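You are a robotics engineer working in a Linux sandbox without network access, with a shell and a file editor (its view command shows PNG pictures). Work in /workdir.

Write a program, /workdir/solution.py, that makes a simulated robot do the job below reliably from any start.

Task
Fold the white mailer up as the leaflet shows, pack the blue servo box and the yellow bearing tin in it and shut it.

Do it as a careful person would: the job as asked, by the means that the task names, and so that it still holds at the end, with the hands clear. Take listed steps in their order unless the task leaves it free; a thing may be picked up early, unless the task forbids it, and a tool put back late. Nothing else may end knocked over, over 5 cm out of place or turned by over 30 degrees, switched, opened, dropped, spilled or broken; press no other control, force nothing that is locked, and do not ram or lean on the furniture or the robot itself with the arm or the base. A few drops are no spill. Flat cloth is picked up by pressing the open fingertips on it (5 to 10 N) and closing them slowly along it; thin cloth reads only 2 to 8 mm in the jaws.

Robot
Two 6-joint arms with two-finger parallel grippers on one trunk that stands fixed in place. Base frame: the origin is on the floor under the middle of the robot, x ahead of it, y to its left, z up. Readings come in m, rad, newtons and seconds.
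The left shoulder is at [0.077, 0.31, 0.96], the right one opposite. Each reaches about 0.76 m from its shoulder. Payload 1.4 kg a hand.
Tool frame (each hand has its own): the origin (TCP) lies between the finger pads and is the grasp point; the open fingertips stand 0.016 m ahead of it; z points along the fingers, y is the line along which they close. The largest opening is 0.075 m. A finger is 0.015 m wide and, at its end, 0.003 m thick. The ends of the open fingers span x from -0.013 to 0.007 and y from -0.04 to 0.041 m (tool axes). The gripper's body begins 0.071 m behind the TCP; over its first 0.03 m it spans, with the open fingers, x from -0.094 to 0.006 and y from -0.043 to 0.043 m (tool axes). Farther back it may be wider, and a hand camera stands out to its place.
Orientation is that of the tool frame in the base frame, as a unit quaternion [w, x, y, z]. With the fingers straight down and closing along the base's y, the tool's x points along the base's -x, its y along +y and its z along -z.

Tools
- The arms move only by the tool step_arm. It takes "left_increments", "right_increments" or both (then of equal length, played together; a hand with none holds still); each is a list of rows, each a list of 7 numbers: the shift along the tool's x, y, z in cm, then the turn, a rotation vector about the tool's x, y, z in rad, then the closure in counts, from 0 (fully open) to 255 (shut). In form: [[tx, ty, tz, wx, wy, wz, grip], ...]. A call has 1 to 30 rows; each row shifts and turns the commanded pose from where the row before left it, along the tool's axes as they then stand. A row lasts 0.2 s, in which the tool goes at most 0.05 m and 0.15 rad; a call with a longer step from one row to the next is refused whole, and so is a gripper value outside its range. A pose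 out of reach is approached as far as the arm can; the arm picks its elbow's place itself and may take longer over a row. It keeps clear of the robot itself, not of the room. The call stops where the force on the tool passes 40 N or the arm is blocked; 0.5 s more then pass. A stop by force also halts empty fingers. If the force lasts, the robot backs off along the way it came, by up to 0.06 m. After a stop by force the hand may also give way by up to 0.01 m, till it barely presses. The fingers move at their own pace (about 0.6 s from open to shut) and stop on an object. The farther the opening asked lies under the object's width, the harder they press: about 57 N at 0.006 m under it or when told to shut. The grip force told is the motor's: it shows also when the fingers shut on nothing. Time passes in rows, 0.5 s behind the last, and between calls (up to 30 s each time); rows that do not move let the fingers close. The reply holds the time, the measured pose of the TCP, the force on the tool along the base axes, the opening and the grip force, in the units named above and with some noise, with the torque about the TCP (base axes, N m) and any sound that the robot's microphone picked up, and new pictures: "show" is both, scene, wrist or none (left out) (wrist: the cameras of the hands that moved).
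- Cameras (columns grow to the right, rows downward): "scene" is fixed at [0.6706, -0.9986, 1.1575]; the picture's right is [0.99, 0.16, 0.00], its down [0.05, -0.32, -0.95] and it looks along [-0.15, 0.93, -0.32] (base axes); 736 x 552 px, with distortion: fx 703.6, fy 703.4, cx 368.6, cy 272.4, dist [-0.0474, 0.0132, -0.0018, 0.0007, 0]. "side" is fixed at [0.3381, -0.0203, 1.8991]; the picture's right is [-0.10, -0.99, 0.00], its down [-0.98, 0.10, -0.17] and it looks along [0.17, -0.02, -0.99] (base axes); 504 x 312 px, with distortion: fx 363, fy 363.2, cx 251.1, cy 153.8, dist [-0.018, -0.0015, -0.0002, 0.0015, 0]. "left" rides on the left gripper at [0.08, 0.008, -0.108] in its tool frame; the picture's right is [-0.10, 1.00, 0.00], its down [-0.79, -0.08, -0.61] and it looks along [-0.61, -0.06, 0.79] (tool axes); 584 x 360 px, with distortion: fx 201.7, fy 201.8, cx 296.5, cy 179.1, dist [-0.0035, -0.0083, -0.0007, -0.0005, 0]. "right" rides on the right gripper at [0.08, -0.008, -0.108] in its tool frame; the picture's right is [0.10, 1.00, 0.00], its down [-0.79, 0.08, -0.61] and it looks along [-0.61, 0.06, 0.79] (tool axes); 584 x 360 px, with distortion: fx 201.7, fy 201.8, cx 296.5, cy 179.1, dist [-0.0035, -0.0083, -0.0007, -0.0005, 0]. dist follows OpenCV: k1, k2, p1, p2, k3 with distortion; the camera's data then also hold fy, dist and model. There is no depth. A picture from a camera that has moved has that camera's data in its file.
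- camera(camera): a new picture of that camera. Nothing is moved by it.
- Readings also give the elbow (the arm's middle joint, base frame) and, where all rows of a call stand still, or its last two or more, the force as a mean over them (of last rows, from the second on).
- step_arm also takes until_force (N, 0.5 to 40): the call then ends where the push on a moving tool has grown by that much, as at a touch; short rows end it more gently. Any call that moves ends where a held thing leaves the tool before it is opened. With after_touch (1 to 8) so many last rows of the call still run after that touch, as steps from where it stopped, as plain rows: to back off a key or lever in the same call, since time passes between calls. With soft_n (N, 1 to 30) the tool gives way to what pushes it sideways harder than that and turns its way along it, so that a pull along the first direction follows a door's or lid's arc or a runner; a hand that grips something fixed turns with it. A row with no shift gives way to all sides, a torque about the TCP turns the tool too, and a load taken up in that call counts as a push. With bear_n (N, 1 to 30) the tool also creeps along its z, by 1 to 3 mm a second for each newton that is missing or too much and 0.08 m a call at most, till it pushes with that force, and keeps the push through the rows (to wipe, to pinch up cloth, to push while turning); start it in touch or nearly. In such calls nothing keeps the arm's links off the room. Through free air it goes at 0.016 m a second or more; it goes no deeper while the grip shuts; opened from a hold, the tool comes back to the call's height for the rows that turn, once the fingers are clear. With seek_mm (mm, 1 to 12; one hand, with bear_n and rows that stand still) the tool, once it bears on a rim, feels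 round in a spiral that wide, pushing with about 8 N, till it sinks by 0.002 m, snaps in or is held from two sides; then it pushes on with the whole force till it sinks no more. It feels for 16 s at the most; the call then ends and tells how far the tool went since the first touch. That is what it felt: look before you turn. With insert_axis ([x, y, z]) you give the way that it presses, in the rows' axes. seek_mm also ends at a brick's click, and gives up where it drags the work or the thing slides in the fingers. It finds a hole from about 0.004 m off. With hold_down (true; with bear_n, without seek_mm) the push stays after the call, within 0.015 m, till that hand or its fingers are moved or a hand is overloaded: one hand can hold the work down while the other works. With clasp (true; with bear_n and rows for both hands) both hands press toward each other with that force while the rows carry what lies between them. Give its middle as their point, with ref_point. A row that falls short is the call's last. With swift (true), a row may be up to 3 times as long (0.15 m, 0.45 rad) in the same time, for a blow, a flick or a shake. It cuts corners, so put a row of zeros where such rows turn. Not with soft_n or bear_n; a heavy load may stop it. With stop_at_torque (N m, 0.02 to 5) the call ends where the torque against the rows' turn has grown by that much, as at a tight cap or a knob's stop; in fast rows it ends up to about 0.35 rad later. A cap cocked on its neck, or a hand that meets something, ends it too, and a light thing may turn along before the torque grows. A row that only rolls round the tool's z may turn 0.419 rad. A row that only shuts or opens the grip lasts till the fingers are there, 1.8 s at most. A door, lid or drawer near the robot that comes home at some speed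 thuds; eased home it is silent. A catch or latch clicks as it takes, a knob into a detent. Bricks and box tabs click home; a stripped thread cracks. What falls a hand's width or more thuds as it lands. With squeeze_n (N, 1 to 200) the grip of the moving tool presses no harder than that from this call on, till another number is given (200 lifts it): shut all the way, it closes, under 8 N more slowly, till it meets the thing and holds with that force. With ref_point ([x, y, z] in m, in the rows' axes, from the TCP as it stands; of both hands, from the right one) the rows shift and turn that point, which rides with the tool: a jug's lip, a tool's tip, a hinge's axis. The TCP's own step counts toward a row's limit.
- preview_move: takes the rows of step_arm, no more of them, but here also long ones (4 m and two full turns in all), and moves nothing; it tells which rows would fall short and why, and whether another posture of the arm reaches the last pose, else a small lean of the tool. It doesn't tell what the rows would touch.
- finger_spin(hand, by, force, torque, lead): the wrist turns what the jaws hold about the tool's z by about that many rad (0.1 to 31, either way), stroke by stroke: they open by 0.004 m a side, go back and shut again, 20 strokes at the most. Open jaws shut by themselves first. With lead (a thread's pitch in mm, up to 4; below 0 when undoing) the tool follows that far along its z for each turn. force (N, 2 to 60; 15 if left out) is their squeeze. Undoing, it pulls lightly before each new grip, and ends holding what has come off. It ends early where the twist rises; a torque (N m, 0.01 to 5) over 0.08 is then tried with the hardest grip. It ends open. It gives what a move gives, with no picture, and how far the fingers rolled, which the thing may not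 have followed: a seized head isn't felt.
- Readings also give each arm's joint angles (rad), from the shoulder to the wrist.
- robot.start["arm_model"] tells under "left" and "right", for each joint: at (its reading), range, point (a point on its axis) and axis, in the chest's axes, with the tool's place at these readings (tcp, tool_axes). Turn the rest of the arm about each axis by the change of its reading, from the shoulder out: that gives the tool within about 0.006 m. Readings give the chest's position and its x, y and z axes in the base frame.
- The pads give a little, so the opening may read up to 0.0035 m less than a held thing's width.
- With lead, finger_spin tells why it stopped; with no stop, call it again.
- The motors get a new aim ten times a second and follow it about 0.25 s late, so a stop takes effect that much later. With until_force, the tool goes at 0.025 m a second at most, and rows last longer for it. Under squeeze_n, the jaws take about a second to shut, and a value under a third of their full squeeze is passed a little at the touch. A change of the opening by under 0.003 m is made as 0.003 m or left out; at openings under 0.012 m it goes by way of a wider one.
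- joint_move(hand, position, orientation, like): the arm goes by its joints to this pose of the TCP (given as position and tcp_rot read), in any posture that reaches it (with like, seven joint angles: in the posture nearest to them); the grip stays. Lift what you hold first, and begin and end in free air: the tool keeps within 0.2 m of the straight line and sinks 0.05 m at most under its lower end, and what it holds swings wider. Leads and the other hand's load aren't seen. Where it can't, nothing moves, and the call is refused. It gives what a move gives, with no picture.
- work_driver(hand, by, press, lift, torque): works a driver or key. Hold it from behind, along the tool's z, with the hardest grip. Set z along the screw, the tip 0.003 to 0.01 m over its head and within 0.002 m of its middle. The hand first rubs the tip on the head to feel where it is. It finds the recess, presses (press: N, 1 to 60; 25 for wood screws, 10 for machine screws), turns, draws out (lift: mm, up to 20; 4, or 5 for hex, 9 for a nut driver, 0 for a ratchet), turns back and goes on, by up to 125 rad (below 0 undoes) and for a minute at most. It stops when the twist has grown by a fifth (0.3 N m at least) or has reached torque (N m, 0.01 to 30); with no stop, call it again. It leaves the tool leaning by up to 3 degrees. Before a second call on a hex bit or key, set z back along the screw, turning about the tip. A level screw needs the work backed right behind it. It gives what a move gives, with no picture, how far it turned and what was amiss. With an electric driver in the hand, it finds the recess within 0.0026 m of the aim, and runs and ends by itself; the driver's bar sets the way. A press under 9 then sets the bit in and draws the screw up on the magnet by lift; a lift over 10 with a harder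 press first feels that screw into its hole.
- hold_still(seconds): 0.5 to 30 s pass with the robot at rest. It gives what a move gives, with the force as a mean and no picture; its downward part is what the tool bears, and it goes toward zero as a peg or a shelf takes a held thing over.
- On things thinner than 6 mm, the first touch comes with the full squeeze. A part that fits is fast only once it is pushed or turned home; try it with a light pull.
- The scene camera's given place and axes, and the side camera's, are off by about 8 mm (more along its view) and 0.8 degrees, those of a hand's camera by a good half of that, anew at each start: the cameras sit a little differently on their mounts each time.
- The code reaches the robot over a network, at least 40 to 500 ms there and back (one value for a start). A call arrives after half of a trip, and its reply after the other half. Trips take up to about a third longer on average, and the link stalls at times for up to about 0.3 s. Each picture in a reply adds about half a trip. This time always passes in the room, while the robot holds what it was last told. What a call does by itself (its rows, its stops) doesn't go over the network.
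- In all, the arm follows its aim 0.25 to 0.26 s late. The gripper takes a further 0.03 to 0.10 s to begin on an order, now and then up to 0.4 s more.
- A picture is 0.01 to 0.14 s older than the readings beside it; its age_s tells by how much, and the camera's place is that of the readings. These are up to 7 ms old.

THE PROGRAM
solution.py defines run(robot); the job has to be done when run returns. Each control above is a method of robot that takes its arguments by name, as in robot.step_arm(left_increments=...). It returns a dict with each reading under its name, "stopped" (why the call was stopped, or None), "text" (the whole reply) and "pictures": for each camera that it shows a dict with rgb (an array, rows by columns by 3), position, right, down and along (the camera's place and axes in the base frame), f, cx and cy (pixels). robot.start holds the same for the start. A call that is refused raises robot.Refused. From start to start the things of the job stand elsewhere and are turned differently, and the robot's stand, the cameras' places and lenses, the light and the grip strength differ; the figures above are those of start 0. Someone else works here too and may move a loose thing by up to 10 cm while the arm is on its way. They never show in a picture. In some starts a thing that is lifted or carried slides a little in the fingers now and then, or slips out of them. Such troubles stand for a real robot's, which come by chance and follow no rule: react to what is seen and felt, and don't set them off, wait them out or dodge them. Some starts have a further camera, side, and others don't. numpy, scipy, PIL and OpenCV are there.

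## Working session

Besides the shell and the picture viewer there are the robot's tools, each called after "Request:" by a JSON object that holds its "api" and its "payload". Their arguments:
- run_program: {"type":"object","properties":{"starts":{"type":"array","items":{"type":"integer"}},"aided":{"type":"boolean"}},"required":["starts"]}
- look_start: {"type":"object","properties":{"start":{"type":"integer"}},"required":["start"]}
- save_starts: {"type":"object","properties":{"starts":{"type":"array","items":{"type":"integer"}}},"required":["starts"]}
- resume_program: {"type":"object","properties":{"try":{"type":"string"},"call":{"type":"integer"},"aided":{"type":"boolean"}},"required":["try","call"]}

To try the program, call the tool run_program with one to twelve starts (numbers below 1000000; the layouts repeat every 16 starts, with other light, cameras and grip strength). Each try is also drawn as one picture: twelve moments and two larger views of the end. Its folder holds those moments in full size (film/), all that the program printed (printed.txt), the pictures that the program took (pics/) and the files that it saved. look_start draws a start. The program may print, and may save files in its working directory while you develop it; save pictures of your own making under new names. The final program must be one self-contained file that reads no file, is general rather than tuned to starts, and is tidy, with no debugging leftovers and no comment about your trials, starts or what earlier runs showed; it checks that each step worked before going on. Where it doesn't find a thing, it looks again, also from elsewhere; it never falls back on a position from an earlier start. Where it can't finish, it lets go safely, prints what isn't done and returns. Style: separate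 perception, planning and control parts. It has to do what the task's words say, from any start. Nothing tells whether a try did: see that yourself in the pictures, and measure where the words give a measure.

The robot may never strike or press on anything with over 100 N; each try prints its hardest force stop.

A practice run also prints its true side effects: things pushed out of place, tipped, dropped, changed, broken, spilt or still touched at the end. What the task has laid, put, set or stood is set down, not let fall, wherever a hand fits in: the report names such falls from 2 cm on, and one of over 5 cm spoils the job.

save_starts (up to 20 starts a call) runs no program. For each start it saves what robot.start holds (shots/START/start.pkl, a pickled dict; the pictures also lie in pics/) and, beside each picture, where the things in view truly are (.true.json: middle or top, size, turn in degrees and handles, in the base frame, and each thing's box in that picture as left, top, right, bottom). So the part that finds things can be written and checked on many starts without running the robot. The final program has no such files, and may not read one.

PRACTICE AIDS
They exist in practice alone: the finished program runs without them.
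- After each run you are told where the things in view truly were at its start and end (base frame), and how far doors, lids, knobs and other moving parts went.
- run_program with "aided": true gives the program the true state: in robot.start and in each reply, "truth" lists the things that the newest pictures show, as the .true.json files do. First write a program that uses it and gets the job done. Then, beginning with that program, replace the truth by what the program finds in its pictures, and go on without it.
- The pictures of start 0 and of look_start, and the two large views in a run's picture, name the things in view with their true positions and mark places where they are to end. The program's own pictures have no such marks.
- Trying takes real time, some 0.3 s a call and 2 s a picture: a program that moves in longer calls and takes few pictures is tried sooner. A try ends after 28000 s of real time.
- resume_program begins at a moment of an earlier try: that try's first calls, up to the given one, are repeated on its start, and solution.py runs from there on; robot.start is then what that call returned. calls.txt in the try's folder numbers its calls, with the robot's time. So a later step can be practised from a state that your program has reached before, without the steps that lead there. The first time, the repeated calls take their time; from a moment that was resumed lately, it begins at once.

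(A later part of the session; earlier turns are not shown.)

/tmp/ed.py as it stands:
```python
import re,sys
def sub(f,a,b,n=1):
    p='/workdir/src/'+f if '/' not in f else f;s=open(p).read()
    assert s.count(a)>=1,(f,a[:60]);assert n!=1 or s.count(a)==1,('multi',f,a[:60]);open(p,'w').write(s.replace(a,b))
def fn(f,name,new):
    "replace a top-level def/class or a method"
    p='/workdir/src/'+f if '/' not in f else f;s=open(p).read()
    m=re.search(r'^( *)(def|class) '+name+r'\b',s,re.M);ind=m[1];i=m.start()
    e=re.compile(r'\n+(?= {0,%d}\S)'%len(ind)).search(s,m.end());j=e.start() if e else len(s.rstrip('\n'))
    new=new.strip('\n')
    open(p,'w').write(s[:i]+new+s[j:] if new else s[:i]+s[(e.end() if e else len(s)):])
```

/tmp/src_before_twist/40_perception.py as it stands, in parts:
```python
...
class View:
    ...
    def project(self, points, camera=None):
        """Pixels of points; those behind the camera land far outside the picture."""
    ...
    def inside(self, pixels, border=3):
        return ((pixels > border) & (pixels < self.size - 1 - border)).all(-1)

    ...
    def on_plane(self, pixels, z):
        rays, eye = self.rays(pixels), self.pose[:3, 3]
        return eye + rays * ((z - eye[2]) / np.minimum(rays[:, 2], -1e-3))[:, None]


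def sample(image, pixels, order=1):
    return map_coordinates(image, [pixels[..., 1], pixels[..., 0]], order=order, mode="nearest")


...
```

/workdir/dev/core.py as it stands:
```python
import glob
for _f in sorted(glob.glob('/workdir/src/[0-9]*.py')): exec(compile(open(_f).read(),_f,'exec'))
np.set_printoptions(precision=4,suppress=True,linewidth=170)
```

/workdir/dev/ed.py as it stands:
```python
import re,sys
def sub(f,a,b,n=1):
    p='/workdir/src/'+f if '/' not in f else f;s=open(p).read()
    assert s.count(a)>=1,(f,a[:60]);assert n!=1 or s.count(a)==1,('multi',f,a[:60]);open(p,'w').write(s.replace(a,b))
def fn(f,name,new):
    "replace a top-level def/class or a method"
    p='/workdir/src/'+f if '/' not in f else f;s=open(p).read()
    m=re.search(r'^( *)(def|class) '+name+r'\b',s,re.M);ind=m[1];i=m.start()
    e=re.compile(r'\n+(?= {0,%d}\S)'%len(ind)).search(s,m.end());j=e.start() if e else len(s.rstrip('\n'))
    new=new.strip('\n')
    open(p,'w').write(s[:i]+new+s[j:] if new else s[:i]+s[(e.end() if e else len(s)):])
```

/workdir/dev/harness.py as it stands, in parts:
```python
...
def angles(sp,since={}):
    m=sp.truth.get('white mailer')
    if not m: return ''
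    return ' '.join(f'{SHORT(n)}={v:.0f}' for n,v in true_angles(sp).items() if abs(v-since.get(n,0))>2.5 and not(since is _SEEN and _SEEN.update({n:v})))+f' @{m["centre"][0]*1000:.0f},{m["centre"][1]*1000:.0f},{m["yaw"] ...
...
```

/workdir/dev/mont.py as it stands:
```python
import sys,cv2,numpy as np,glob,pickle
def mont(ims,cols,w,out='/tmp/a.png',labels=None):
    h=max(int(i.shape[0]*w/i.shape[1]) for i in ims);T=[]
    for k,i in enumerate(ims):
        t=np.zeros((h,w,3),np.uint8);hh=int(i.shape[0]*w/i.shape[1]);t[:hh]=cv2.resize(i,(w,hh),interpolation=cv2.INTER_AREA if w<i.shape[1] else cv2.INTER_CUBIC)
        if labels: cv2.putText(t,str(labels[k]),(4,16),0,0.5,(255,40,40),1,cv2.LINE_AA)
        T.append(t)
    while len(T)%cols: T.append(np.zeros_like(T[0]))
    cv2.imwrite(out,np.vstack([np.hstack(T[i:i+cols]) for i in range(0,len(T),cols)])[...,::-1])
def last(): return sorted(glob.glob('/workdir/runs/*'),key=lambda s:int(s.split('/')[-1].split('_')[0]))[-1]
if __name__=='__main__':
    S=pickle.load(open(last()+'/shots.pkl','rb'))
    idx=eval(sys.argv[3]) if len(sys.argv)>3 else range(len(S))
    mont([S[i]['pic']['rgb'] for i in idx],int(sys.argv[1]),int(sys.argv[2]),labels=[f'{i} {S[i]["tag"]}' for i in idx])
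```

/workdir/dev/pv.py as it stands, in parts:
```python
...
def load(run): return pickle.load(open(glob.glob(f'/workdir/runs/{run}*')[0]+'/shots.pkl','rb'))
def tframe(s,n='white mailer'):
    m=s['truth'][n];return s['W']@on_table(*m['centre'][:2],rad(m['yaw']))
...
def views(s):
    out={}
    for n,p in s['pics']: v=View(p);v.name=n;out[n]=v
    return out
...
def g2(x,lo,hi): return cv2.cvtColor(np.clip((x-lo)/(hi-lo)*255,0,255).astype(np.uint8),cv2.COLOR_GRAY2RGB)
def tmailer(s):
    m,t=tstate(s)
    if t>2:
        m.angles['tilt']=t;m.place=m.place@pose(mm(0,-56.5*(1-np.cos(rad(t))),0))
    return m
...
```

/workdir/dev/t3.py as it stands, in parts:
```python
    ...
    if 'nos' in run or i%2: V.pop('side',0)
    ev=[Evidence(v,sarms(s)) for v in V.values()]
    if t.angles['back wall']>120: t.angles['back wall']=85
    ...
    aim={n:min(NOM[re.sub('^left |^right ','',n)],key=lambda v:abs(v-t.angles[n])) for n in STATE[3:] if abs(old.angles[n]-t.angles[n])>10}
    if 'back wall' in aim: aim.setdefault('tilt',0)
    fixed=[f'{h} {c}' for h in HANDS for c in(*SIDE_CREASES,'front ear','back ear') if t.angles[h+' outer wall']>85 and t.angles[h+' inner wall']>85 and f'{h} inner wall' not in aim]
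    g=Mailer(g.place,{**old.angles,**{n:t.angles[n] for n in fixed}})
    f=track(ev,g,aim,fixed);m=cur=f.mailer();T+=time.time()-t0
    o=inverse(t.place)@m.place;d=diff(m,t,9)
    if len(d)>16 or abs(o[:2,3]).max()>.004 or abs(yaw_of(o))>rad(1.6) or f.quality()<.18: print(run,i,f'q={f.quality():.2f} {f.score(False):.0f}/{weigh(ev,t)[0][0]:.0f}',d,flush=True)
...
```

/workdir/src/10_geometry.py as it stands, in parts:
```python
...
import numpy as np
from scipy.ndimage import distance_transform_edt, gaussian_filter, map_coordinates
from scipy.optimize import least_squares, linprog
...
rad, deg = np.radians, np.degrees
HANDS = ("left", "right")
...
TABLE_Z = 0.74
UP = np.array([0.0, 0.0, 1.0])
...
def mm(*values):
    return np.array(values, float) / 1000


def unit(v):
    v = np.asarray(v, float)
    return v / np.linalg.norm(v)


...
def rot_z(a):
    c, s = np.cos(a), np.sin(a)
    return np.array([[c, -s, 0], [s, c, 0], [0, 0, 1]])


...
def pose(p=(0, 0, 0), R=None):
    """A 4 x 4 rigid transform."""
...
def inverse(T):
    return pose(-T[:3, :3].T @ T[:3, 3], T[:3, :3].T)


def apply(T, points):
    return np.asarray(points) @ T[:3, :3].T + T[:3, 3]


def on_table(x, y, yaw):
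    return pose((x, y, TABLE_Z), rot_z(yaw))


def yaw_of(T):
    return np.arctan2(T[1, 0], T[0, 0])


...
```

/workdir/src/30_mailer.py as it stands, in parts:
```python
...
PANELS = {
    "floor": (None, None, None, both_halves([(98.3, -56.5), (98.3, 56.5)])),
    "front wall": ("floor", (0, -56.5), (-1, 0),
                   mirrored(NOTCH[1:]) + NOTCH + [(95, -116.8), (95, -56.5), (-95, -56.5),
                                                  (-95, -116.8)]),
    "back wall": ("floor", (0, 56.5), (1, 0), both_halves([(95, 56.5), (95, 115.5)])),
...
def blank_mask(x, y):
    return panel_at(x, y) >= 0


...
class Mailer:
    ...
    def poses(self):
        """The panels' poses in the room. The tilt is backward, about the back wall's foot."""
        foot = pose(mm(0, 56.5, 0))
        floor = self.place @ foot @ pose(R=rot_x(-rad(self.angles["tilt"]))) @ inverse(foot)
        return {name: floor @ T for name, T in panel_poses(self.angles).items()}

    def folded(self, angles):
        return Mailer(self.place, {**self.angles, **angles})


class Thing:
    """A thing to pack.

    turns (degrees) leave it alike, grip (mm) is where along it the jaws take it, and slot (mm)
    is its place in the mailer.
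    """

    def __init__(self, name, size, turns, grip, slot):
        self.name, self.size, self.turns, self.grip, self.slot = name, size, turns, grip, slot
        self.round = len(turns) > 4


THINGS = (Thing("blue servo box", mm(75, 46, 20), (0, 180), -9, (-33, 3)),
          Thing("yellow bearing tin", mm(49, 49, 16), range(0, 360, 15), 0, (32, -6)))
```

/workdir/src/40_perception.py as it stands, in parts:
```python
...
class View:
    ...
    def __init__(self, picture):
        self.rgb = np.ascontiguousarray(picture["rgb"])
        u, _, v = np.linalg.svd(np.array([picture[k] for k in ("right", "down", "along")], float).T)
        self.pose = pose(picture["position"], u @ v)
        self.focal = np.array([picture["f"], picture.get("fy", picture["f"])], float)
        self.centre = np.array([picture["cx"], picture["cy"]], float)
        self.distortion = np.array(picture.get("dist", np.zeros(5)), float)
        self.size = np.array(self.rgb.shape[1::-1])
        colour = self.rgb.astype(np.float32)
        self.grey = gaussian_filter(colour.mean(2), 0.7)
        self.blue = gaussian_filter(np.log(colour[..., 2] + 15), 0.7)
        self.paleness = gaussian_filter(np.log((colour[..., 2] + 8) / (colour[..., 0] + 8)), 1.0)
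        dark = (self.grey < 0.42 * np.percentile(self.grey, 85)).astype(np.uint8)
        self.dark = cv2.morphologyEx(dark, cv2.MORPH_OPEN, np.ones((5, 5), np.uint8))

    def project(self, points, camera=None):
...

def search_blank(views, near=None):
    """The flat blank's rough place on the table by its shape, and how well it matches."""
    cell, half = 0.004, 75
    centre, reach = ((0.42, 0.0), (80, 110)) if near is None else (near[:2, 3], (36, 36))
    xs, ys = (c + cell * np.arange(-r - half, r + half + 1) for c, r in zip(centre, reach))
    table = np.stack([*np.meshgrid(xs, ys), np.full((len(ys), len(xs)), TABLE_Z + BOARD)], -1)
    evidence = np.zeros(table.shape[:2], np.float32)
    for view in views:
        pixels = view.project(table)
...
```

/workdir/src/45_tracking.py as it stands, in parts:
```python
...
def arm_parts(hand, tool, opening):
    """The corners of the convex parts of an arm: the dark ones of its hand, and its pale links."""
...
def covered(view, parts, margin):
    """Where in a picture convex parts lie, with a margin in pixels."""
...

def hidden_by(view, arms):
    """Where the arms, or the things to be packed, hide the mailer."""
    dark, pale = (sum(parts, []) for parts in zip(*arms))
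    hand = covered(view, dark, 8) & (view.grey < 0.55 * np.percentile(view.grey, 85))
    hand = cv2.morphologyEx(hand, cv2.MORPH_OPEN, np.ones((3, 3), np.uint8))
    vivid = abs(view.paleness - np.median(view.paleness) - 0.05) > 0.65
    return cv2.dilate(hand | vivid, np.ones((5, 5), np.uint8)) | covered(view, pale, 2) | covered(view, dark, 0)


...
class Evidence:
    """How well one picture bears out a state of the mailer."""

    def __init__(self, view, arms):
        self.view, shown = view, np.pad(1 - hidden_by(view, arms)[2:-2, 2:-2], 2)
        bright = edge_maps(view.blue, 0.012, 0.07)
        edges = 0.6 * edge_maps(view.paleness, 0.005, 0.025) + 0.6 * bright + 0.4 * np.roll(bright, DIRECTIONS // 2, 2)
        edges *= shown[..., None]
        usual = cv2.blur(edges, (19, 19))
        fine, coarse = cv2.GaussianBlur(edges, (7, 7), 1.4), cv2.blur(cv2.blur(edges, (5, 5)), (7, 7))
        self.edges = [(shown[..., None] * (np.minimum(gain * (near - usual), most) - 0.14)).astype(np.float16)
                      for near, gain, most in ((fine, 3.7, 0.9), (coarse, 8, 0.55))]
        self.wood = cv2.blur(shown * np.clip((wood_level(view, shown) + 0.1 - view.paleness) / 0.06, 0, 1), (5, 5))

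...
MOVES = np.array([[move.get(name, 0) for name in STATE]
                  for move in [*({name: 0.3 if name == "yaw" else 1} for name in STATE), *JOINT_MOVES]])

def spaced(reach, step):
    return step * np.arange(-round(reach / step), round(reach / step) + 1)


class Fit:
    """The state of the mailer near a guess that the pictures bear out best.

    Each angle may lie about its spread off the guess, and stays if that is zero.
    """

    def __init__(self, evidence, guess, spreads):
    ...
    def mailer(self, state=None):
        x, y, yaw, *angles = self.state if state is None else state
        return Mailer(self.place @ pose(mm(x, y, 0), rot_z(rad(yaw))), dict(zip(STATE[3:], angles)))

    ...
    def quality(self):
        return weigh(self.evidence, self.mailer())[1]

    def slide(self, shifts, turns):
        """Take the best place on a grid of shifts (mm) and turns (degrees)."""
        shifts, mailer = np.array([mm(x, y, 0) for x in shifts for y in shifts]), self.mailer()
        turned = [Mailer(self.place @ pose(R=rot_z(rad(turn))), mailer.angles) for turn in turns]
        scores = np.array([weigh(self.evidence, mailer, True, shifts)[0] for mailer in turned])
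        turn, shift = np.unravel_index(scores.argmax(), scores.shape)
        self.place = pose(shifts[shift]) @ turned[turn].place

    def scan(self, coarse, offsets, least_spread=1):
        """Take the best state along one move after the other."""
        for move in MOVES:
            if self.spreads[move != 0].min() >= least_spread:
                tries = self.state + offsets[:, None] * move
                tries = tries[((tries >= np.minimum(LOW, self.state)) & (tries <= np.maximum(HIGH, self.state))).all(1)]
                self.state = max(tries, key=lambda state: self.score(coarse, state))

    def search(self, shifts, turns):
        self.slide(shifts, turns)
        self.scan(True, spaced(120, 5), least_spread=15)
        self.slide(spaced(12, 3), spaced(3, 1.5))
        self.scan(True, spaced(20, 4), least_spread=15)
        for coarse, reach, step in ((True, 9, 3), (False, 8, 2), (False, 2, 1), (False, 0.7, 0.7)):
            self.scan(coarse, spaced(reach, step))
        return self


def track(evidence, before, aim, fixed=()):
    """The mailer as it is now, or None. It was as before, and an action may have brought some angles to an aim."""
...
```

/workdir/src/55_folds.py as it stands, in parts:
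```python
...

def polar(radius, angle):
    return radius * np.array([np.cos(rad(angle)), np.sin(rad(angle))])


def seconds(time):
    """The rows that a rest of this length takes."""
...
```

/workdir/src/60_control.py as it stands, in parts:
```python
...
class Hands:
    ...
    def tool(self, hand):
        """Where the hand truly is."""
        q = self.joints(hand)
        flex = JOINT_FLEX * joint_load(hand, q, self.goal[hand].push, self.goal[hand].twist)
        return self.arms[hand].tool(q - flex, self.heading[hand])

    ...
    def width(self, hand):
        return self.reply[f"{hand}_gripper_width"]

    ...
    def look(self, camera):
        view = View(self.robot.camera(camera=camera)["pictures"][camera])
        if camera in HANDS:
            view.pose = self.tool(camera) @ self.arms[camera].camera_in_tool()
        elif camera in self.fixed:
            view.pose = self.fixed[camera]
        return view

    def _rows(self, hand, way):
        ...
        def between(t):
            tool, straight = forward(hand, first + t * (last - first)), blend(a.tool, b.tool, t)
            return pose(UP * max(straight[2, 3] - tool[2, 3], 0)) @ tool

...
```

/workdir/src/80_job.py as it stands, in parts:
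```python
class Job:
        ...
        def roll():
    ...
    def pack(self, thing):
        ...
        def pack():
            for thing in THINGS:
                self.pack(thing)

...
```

View /tmp/a.png

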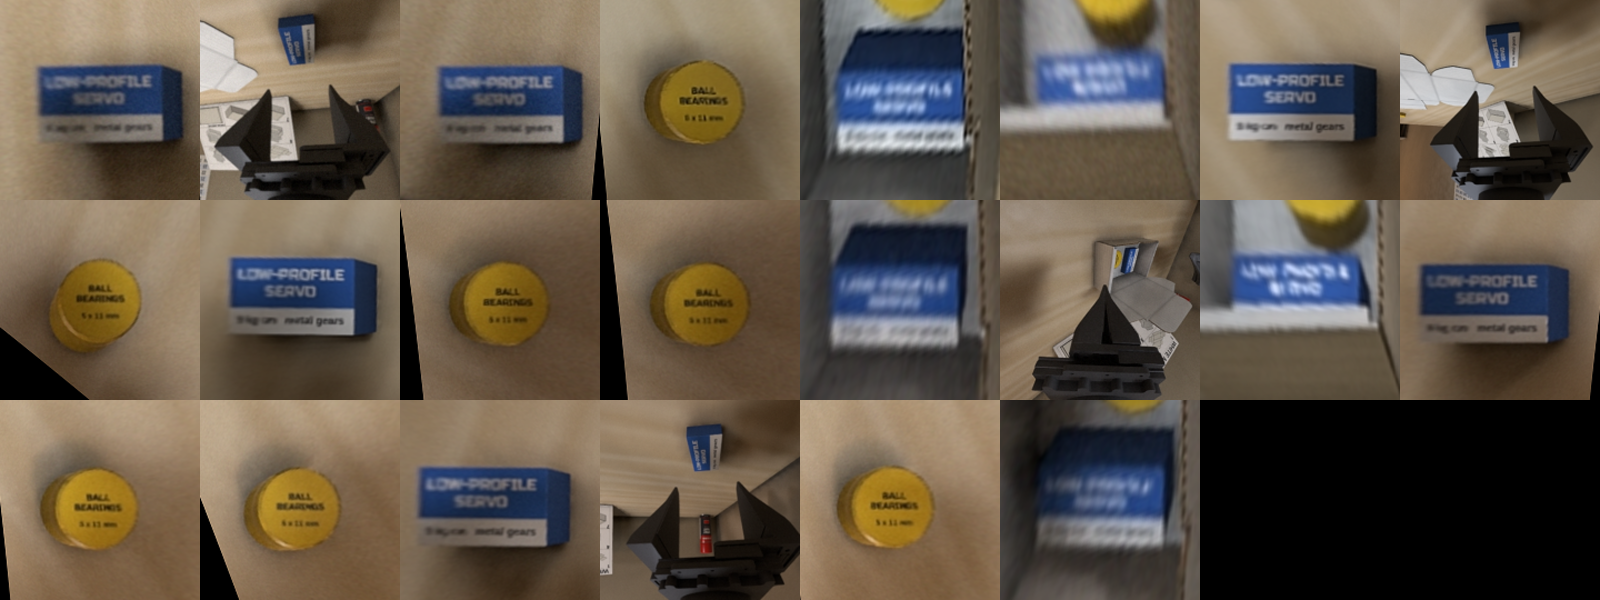

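```bash
cd /workdir/dev; cat > /workdir/src/42_table.py <<'E'
class Table:
    """Where the table's top is bare, from pictures of the flat blank on it."""

    CELL, CORNER, SHAPE = 0.005, np.array([0.05, -0.7]), (190, 280)

    def __init__(self, views, blank):
        cells = np.dstack([self.CORNER + self.CELL * np.moveaxis(np.indices(self.SHAPE), 0, -1), np.full(self.SHAPE, TABLE_Z)])
        off_blank = self.CELL * distance_transform_edt(~blank_mask(*apply(inverse(blank), cells).T[:2]).T)
        beside = (off_blank > 0.01) & (off_blank < 0.06) & (abs(cells[..., 0] - 0.48) < 0.12)
        wooden = sum(self._votes(view, cells, beside) for view in views) > 0
        count, labels, stats, _ = cv2.connectedComponentsWithStats(opened(wooden, 5) | (off_blank == 0))
        top = opened(wooden, 5) & (labels == 1 + stats[1:, cv2.CC_STAT_AREA].argmax())
        cv2.fillConvexPoly(top, cv2.convexHull(cv2.findNonZero(top)), 1)
        bare = top & (1 - opened(~wooden & (off_blank > 0), 6))
        self.rooms = self.CELL * (distance_transform_edt(bare) - distance_transform_edt(1 - bare))

    @staticmethod
    def _votes(view, cells, beside):
        """For or against each cell's looking like the wood beside the blank, or like a thing to pack."""
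        pixels, back = view.project(cells), view.pose[:3, 3] - cells
        pale, grey, seen = sample(view.paleness, pixels), sample(view.grey, pixels), sample(view.shown, pixels, 0) > 0
        if (seen & beside).sum() < 100:
            return 0
        pale, grey = pale - np.median(pale[seen & beside]), grey / np.percentile(grey[seen & beside], 70)
        wooden = (pale > -0.2) & (pale < 0.12) & (grey > 0.5) | (abs(pale) > 0.55) & (grey > 0.25)
        return (2 * wooden - 1) * seen * back[..., 2] / np.linalg.norm(back, axis=2)**2

    def room(self, points):
        """How far these points lie from the table's edge and from what stands on it; below zero, beyond."""
        cells = (np.asarray(points)[..., :2] - self.CORNER) / self.CELL
        return sample(self.rooms, np.atleast_2d(cells)[..., ::-1]).reshape(cells.shape[:-1])


def coloured_patches(thing, step=0.004):
    """The middles and outward areas of patches all over a thing's top and sides, but for its label."""
    half = thing.size[:2] / 2
    top = [(x, y) for x in spaced(half[0] - step / 2, step) for y in spaced(half[1] - step / 2, step)]
    if thing.round:
        top = [point for point in top if np.hypot(*point) < half[0]]
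        rim = [(polar(half[0], a), polar(1, a)) for a in np.arange(0, 360, deg(step / half[0]))]
    else:
        rim = [(np.roll([side * half[k], along], k), side * np.eye(2)[k])
               for k in (0, 1) for side in (1, -1) for along in spaced(half[1 - k] - step / 2, step)]
    patches = [([x, y, thing.size[2]], UP) for x, y in top if y > thing.label - half[1]]
    patches += [([*point, z], [*out, 0]) for point, out in rim for z in np.arange(step / 2, thing.size[2], step)]
    points, normals = np.moveaxis(np.array(patches), 1, 0)
    return points, normals * step**2


def colour_of(view, thing):
    """Where a picture has a thing's colour: a channel that outshines another far more than the table's does."""
    over, under = (view.rgb[..., k] + np.float32(8) for k in thing.channels)
    tint = gaussian_filter(np.log(over / under), 0.8)
    coloured = (tint > np.median(tint[view.shown > 0]) + 0.62) & (view.shown > 0)
    return cv2.morphologyEx(opened(coloured, 2), cv2.MORPH_CLOSE, np.ones((5, 5), np.uint8))


def find_thing(views, thing, mailer):
    """The place of a thing by its colour and shape, or None."""
    points, areas = coloured_patches(thing)
    masks = [colour_of(view, thing) for view in views]

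    def fit(spot):
        maps = [gaussian_filter((2.0 * mask - 1) * view.shown * (1 - covered(view, mailer.between(view.pose[:3, 3], spot), 1)), 1.2)
                for view, mask in zip(views, masks)]
        yaw = 0
        for shift, turns in ((6, spaced(180, 10)), (2, spaced(12, 3)), (0.6, spaced(3, 1))):
            spots = spot + [mm(x, y, 0) for x in spaced(3 * shift, shift) for y in spaced(3 * shift, shift)]
            yaws = [0] if thing.round else yaw + rad(turns)
            scores, most = np.moveaxis([match(maps, spots, rot_z(yaw)) for yaw in yaws], 1, 0)
            k, best = np.unravel_index(scores.argmax(), scores.shape)
            spot, yaw = spots[best], yaws[k]
        return scores[k, best] if scores[k, best] > 0.35 * most[k, best] else 0, on_table(*spot[:2], yaw)

    def match(maps, spots, R):
        total = 0
        for view, picture in zip(views, maps):
            back = view.pose[:3, 3] - spots.mean(0)
            weights = np.maximum(areas @ R.T @ back, 0) * view.focal[0]**2 / np.linalg.norm(back)**3
            values = sample(picture, view.project(spots[:, None] + points[weights > 0] @ R.T))
            total = total + np.array([values, abs(values)]) @ weights[weights > 0]
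        return total

    spots = []
    for view, mask in zip(views, masks):
        _, _, stats, middles = cv2.connectedComponentsWithStats(mask)
        for k in np.argsort(-stats[1:, cv2.CC_STAT_AREA])[:4] + 1:
            spot = view.on_plane(middles[k], TABLE_Z + 0.7 * thing.size[2])[0] - 0.7 * thing.size[2] * UP
            if stats[k, cv2.CC_STAT_AREA] > 20 and abs(spot[0] - 0.45) < 0.33 and abs(spot[1]) < 0.65:
                spots += [spot] if all(np.linalg.norm(spot - other) > 0.015 for other in spots) else []
    score, place = max(map(fit, spots), key=lambda found: found[0], default=(0, None))
    return place if score > 40 else None


E
python3 - <<'E'
from ed import *
sub('45_tracking.py','''def spaced(reach, step):
    return step * np.arange(-round(reach / step), round(reach / step) + 1)


''','')
sub('55_folds.py','''def polar(radius, angle):
    return radius * np.array([np.cos(rad(angle)), np.sin(rad(angle))])


''','')
sub('10_geometry.py','''def unit(v):''','''def spaced(reach, step):
    """Even steps to both sides of zero."""
    return step * np.arange(-round(reach / step), round(reach / step) + 1)


def polar(radius, angle):
    return radius * np.array([np.cos(rad(angle)), np.sin(rad(angle))])


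def unit(v):''')
sub('30_mailer.py','''    def folded(self, angles):''','''    def between(self, a, b):
        """The corners of those panels whose planes part two points."""
        return [apply(T, [mm(*corner, 1.5) for corner in PANELS[name][3]]) for name, T in self.poses().items()
                if apply(inverse(T), [a, b + 0.01 * UP])[:, 2].prod() < 0]

    def folded(self, angles):''')
sub('30_mailer.py','''    turns (degrees) leave it alike, grip (mm) is where along it the jaws take it, and slot (mm)
    is its place in the mailer.
    """

    def __init__(self, name, size, turns, grip, slot):
        self.name, self.size, self.turns, self.grip, self.slot = name, size, turns, grip, slot
''','''    Of the two colour channels it reflects the first and swallows the second; a white label
    runs along one side of its top. Turns (degrees) leave it alike for the jaws, grip (mm) is
    where along it they take it, and slot (mm) is its place in the mailer.
    """

    def __init__(self, name, size, channels, label, turns, grip, slot):
        self.name, self.size, self.channels, self.label = name, size, channels, label
        self.turns, self.grip, self.slot = turns, grip, slot
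''')
sub('30_mailer.py','mm(75, 46, 20), (0, 180)','mm(75, 46, 20), (2, 0), 0.016, (0, 180)')
sub('30_mailer.py','mm(49, 49, 16), range','mm(49, 49, 16), (1, 2), 0, range')
sub('40_perception.py','''def search_blank(''','''def opened(mask, size):
    """A mask without the parts that are thinner than this many pixels."""
    return cv2.morphologyEx(mask.astype(np.uint8), cv2.MORPH_OPEN, np.ones((size, size), np.uint8))


def search_blank(''')
sub('40_perception.py','''        dark = (self.grey < 0.42 * np.percentile(self.grey, 85)).astype(np.uint8)
        self.dark = cv2.morphologyEx(dark, cv2.MORPH_OPEN, np.ones((5, 5), np.uint8))
''','''        self.dark = opened(self.grey < 0.42 * np.percentile(self.grey, 85), 5)
        self.shown = np.ones_like(self.dark)
''')
fn('45_tracking.py','hidden_by','''def clear_of(view, arms):
    """Where a picture shows something other than these arms."""
    dark, pale = (sum(parts, []) for parts in zip(*arms))
    hand = opened(covered(view, dark, 8) & (view.grey < 0.55 * np.percentile(view.grey, 85)), 3)
    hidden = cv2.dilate(hand, np.ones((5, 5), np.uint8)) | covered(view, pale, 2) | covered(view, dark, 0)
    return np.pad(1 - hidden[2:-2, 2:-2], 2)
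''')
sub('45_tracking.py','''    def __init__(self, view, arms):
        self.view, shown = view, np.pad(1 - hidden_by(view, arms)[2:-2, 2:-2], 2)
''','''    def __init__(self, view):
        things = np.max([colour_of(view, thing) for thing in THINGS], 0)
        self.view, shown = view, view.shown & (1 - cv2.dilate(things, np.ones((5, 5), np.uint8)))
''')
sub('pv.py' if 0 else '60_control.py','''            view.pose = self.fixed[camera]
''','''            view.pose = self.fixed[camera]
        view.shown = clear_of(view, [arm_parts(hand, self.tool(hand), self.width(hand)) for hand in HANDS])
''')
E
sed -i 's/v=View(p);v.name=n;out\[n\]=v/v=View(p);v.name=n;v.shown=clear_of(v,sarms(s));out[n]=v/' pv.py; sed -i 's/Evidence(v,sarms(s))/Evidence(v)/' t3.py
cat > t6.py <<'E'
from pv import *
import sys,time
cv2.setNumThreads(1)
for run in sys.argv[1:]:
    out=[];T=0
    for i,s in enumerate(load(run)):
        if s['kind']!='thing': continue
        th=[t for t in THINGS if t.name==s['thing']][0];V=views(s);t=tframe(s,th.name)
        if i%2 and len(V)>1: V.pop('side')
        t0=time.time();p=find_thing(list(V.values()),th,tmailer(s));T+=time.time()-t0
        if p is None: out.append(f'{i}{th.name[0]}{len(V)}:NONE');continue
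        o=inverse(t)@p;e=np.linalg.norm(o[:2,3])*1000;a=0 if th.round else deg(yaw_of(o))
        out.append(f'{i}{th.name[0]}{len(V)}:{e:.0f}/{a:.0f}' if e>4 or abs(a)>4 else '.')
    print(run,*out,f'{T:.0f}s',flush=True)
E
python3 t6.py 108_start26 108_start22 102_start16 102_start18 101_start0 101_start12 101_start8 102_start21 > /tmp/o1 & python3 t6.py 108_start23 108_start25 103_start20 108_start28 101_start3 101_start5 102_start19 >/tmp/o2; wait; cat /tmp/o1 /tmp/o2 | cut -c5-150
```

```text
start26 1b3:1/-6 2b1:15/-180 3b3:6/0 4y4:5/0 28b4:4/7 29b1:4/-1 31b3:6/4 32y4:4/0 33y1:5/0 35y3:NONE 4s
start22 . 2b1:7/-1 3b3:10/-0 . 5y1:10/0 . 33b3:NONE 34b1:9/-2 36b4:5/2 . 38y1:9/0 40y4:NONE 3s
start16 1b3:NONE 2b1:11/-1 3b3:16/-2 . 5y1:5/0 6y4:NONE 7y1:5/0 . 31b3:4/11 32b1:13/-1 34b4:5/4 . . 38y4:NONE 3s
start18 1b3:18/-174 . . 4y4:5/0 5y1:6/0 6y4:5/0 27b3:NONE . 30b4:NONE . 33b3:7/-4 34y4:5/0 35y1:12/0 37y3:NONE 5s
start0 1b3:5/-1 2b1:11/-1 . 4y1:5/0 1s
start12 1b3:5/1 . . 4y1:6/0 1s
start8 1b3:8/5 2b1:8/2 . 26b4:NONE 27b1:9/2 . 30y1:6/0 2s
start21 1b3:5/1 2b1:7/0 3b3:1/4 4b1:6/0 . . 7y1:7/0 . 33b3:3/178 34b1:6/0 36b4:6/-3 37y3:4/0 38y1:7/0 40y4:NONE 4s
start23 1b3:NONE 2b1:7/-0 3b3:10/-0 . . . 31b3:NONE 32b1:7/-1 34b4:6/-0 35y3:5/0 36y1:7/0 38y4:5/0 39y1:7/0 41y3:NONE 3s
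start25 . . 3b3:5/-1 . 5y1:5/0 . . 29b1:5/-2 31b3:10/-2 . . 35y3:NONE 3s
start20 1b3:4/-4 . 3b3:6/-3 4y4:NONE . 6y4:4/0 29b3:14/-12 30b1:5/-2 . 33y3:NONE 34y1:6/0 36y4:NONE 3s
start28 . . . . . . 27b3:1/5 28b1:5/-2 30b4:5/2 . 32y1:6/0 34y4:NONE 3s
start3 1b3:5/-0 2b1:5/1 . 4y1:8/0 1s
start5 1b3:5/0 2b1:7/0 . 4y1:7/0 1s
start19 1b3:2/179 2b1:6/-0 3b3:7/-1 . . . 1s
```

```bash
cd /workdir/dev; cat > t7.py <<'E'
from pv import *
import sys
ims=[]
for run,i in eval(sys.argv[1]):
    s=load(run)[i];th=[t for t in THINGS if t.name==s['thing']][0];t=tframe(s,th.name)
    for n,v in list(views(s).items())[:3]:
        over,under=(v.rgb[...,k]+np.float32(8) for k in th.channels);tint=gaussian_filter(np.log(over/under),.8);tint-=np.median(tint[v.shown>0])
        c=v.project(t[:3,3]);r=45
        if not v.inside(c,-20): continue
        M=np.array([[150/90,0,-(c[0]-r)*150/90],[0,150/90,-(c[1]-r)*150/90]]);a=v.rgb.copy();b=g2(tint,0,1.24);b[...,0][colour_of(v,th)>0]=0;b[...,2][v.shown==0]=255
        p=v.project(apply(t,coloured_patches(th)[0][::7])).round().astype(int);p=p[v.inside(p)];b[p[:,1],p[:,0]]=(255,0,0)
        ims+=[cv2.warpAffine(x,M,(150,150)) for x in(a,b)]
mont(ims[:40],10,170)
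E
python3 t7.py "[('108_start26',2),('108_start26',35),('108_start22',5),('108_start22',33),('102_start16',1),('102_start16',6),('102_start16',32),('102_start18',30),('103_start20',4)]"
```

```text
(no output)
```

View /tmp/a.png

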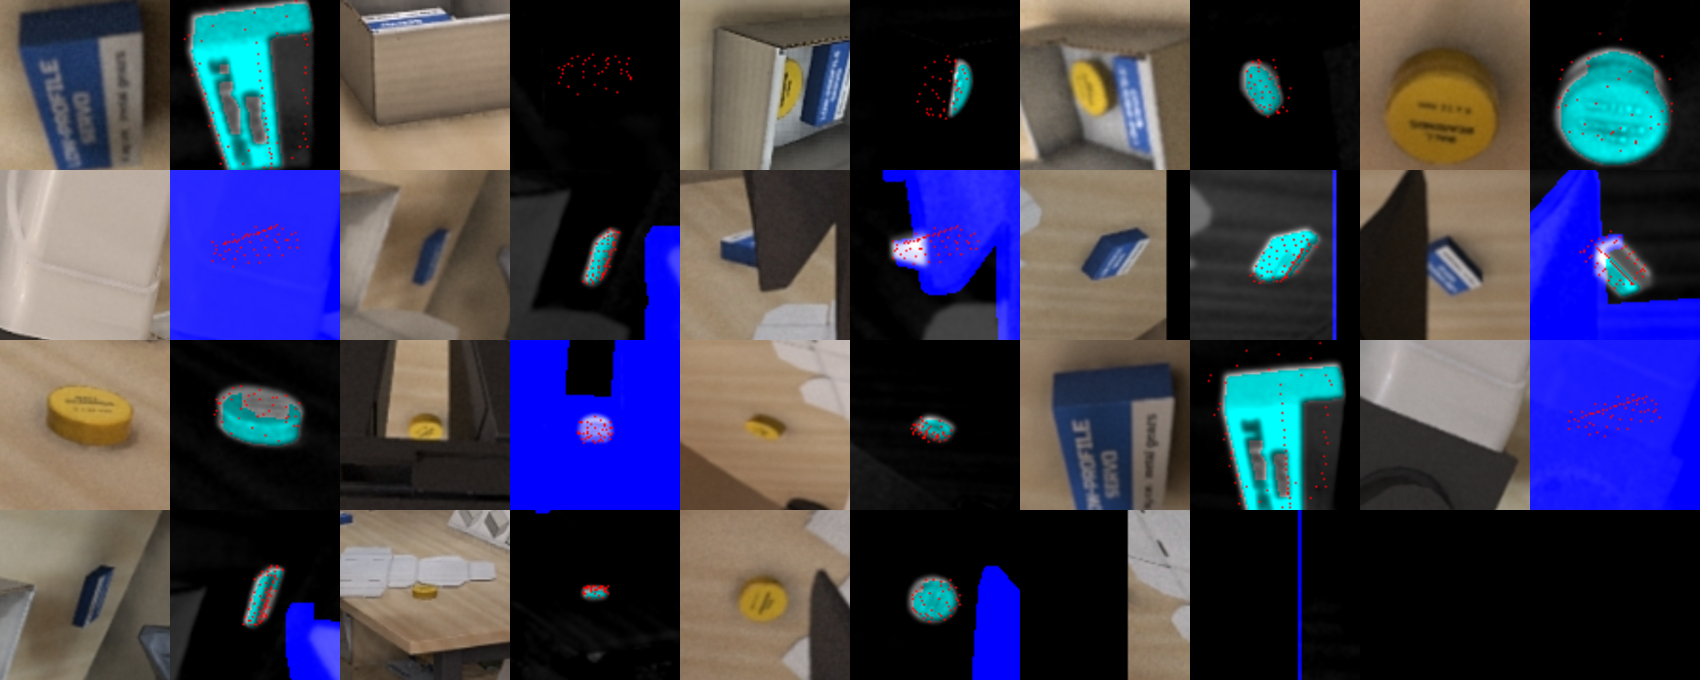

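```bash
cd /workdir/dev; python3 - <<'E'
from ed import *
fn('42_table.py','colour_of','''def colour_of(view, thing):
    """Where a picture has a thing's colour: one channel outshines another far more than on the table."""
    over, under, contrast = thing.colour
    tint = gaussian_filter(np.log((view.rgb[..., over] + np.float32(8)) / (view.rgb[..., under] + np.float32(8))), 0.8)
    coloured = opened((tint > np.median(tint[view.shown > 0]) + contrast) & (view.shown > 0), 2)
    return binary_fill_holes(cv2.morphologyEx(coloured, cv2.MORPH_CLOSE, np.ones((5, 5), np.uint8))).astype(np.uint8)
''')
sub('10_geometry.py','import distance','import binary_fill_holes, distance')
sub('30_mailer.py','(2, 0), 0.016','(2, 0, 0.6), 0.016')
sub('30_mailer.py','(1, 2), 0,','(1, 2, 0.4), 0,')
sub('30_mailer.py','size, channels, label, turns','size, colour, label, turns')
sub('30_mailer.py','self.channels, self.label = name, size, channels, label','self.colour, self.label = name, size, colour, label')
sub('30_mailer.py','''Of the two colour channels it reflects the first and swallows the second; a white label
    runs along one side of its top. Turns''','''Its colour is a channel that it reflects, one that it swallows, and their least contrast. A white
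    label runs along one side of its top. Turns''')
sub('42_table.py','0.35 * most','0.2 * most')
E
sed -i 's/for k in th.channels/for k in th.colour[:2]/' t7.py
python3 t6.py 108_start26 108_start22 102_start16 102_start18 101_start0 101_start12 101_start8 102_start21 > /tmp/o1 & python3 t6.py 108_start23 108_start25 103_start20 108_start28 101_start3 101_start5 102_start19 >/tmp/o2; wait; cat /tmp/o1 /tmp/o2 | cut -c5-150
```

```text
start26 1b3:1/-6 . 3b3:6/0 4y4:4/0 28b4:4/7 29b1:14/-180 31b3:6/3 32y4:5/0 . . 4s
start22 . 2b1:7/-1 3b3:10/-0 . 5y1:9/0 . 33b3:NONE 34b1:9/-2 36b4:5/2 . 38y1:9/0 40y4:NONE 3s
start16 1b3:8/1 2b1:11/-0 3b3:16/-3 . 5y1:5/0 . 7y1:4/0 . 31b3:3/10 32b1:12/-2 34b4:5/4 . . 38y4:NONE 4s
start18 1b3:18/-174 . . 4y4:5/0 5y1:5/0 6y4:4/0 27b3:NONE . 30b4:NONE . 33b3:7/-3 34y4:4/0 35y1:11/0 . 5s
start0 1b3:5/-0 2b1:11/-1 . 4y1:5/0 2s
start12 1b3:5/1 . . 4y1:5/0 1s
start8 1b3:8/5 2b1:8/2 . 26b4:13/158 27b1:9/2 29y3:5/0 30y1:6/0 2s
start21 1b3:5/1 2b1:7/0 3b3:1/4 4b1:7/0 . . 7y1:6/0 . 33b3:3/178 34b1:6/0 36b4:6/-3 . 38y1:7/0 . 5s
start23 1b3:10/-6 2b1:8/-1 3b3:11/-0 . . . 31b3:6/22 32b1:7/-1 34b4:5/1 35y3:5/0 36y1:6/0 38y4:5/0 39y1:7/0 . 3s
start25 . . 3b3:5/-1 . 5y1:5/0 . . 29b1:5/-2 31b3:9/-2 . . . 4s
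start20 . . 3b3:6/-3 . . . 29b3:14/-16 30b1:4/-3 32b4:5/-2 33y3:NONE 34y1:6/0 . 4s
start28 . . . . . . 27b3:1/5 28b1:4/-2 30b4:5/2 . 32y1:5/0 34y4:NONE 4s
start3 1b3:5/-0 2b1:4/1 . 4y1:7/0 1s
start5 1b3:5/0 2b1:7/0 . 4y1:7/0 1s
start19 1b3:3/-179 2b1:6/1 3b3:6/-1 . . . 1s
```

```bash
cd /workdir/dev; python3 - <<'E'
from ed import *
fn('45_tracking.py','track','''def track(views, before, aim, fixed=()):
    """The mailer as it is now, or None. It was as before, and an action may have brought some angles to an aim."""
    evidence, after = [Evidence(view) for view in views], before.folded(aim)
    spreads = {name: 0 if name in fixed else 4 + abs(after.angles[name] - angle) / 2 for name, angle in before.angles.items()}
    for hand in HANDS:
        # The wall's top is too narrow to tell its two creases apart.
        top, inner = f"{hand} wall top", f"{hand} inner wall"
        if top not in aim or inner not in aim:
            spreads[inner if top in aim else top] = 0
    guesses, fits = [before, after] if max(spreads.values()) > 9 else [after], []
    for shifts, turns in ((spaced(36, 4), spaced(9, 3)), (spaced(130, 6.5), spaced(180, 5))):
        fits += [Fit(evidence, guess, spreads).search(shifts, turns) for guess in guesses]
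        fit = max(fits, key=lambda fit: fit.score(True) + fit.score(False))
        if fit.quality() > 0.19:
            break
    track.fit = fit
    return fit.mailer() if fit.quality() > 0.12 else None
''')
sub('45_tracking.py','''        self.scan(True, spaced(120, 5), least_spread=15)
        self.slide(spaced(12, 3), spaced(3, 1.5))
        self.scan(True, spaced(20, 4), least_spread=15)
        for coarse, reach, step in ((True, 9, 3), (False, 8, 2), (False, 2, 1), (False, 0.7, 0.7)):
            self.scan(coarse, spaced(reach, step))
''','''        self.scan(True, spaced(120, 5), MOVES[~MOVES[:, :3].any(1)], least_spread=7)
        self.slide(spaced(12, 3), spaced(3, 1.5))
        self.scan(True, spaced(90, 6), MOVES[~MOVES[:, :3].any(1)])
        for coarse, reach, step in ((True, 9, 3), (False, 8, 2), (False, 2, 1), (False, 0.7, 0.7)):
            self.scan(coarse, spaced(reach, step), MOVES)
''')
sub('45_tracking.py','''coarse, offsets, least_spread=1):''','''coarse, offsets, moves, least_spread=1):''')
sub('45_tracking.py','''        for move in MOVES:
            if self''','''        for move in moves:
            if self''')
E
sed -i 's/f=track(ev,g,aim,fixed);m=cur=f.mailer()/track(list(V.values()),g,aim,fixed);f=track.fit;ev=f.evidence;m=cur=f.mailer()/; /^    ev=\[Evid/d; s/d=diff(m,t,9)/d=diff(m,t,11)/' t3.py
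sed -i "s/    if 'back wall' in aim: aim.setdefault('tilt',0)/    if 'back wall' in aim and t.angles['back wall']<40: aim['tilt']=19/" t3.py
(python3 t3.py 108_start26 108_start22 102_start16 102_start18 101_start12 101_start5 102_start19 103_start22 103_start25 > /tmp/o1 2>&1 & python3 t3.py 108_start23 108_start25 103_start20 108_start28 101_start3 101_start8 102_start21 102_start28 103_start28 >/tmp/o2 2>&1 &) ; ./seg 108_start28 310 340 200 | tail -22
```

```text
## 108_start28
```

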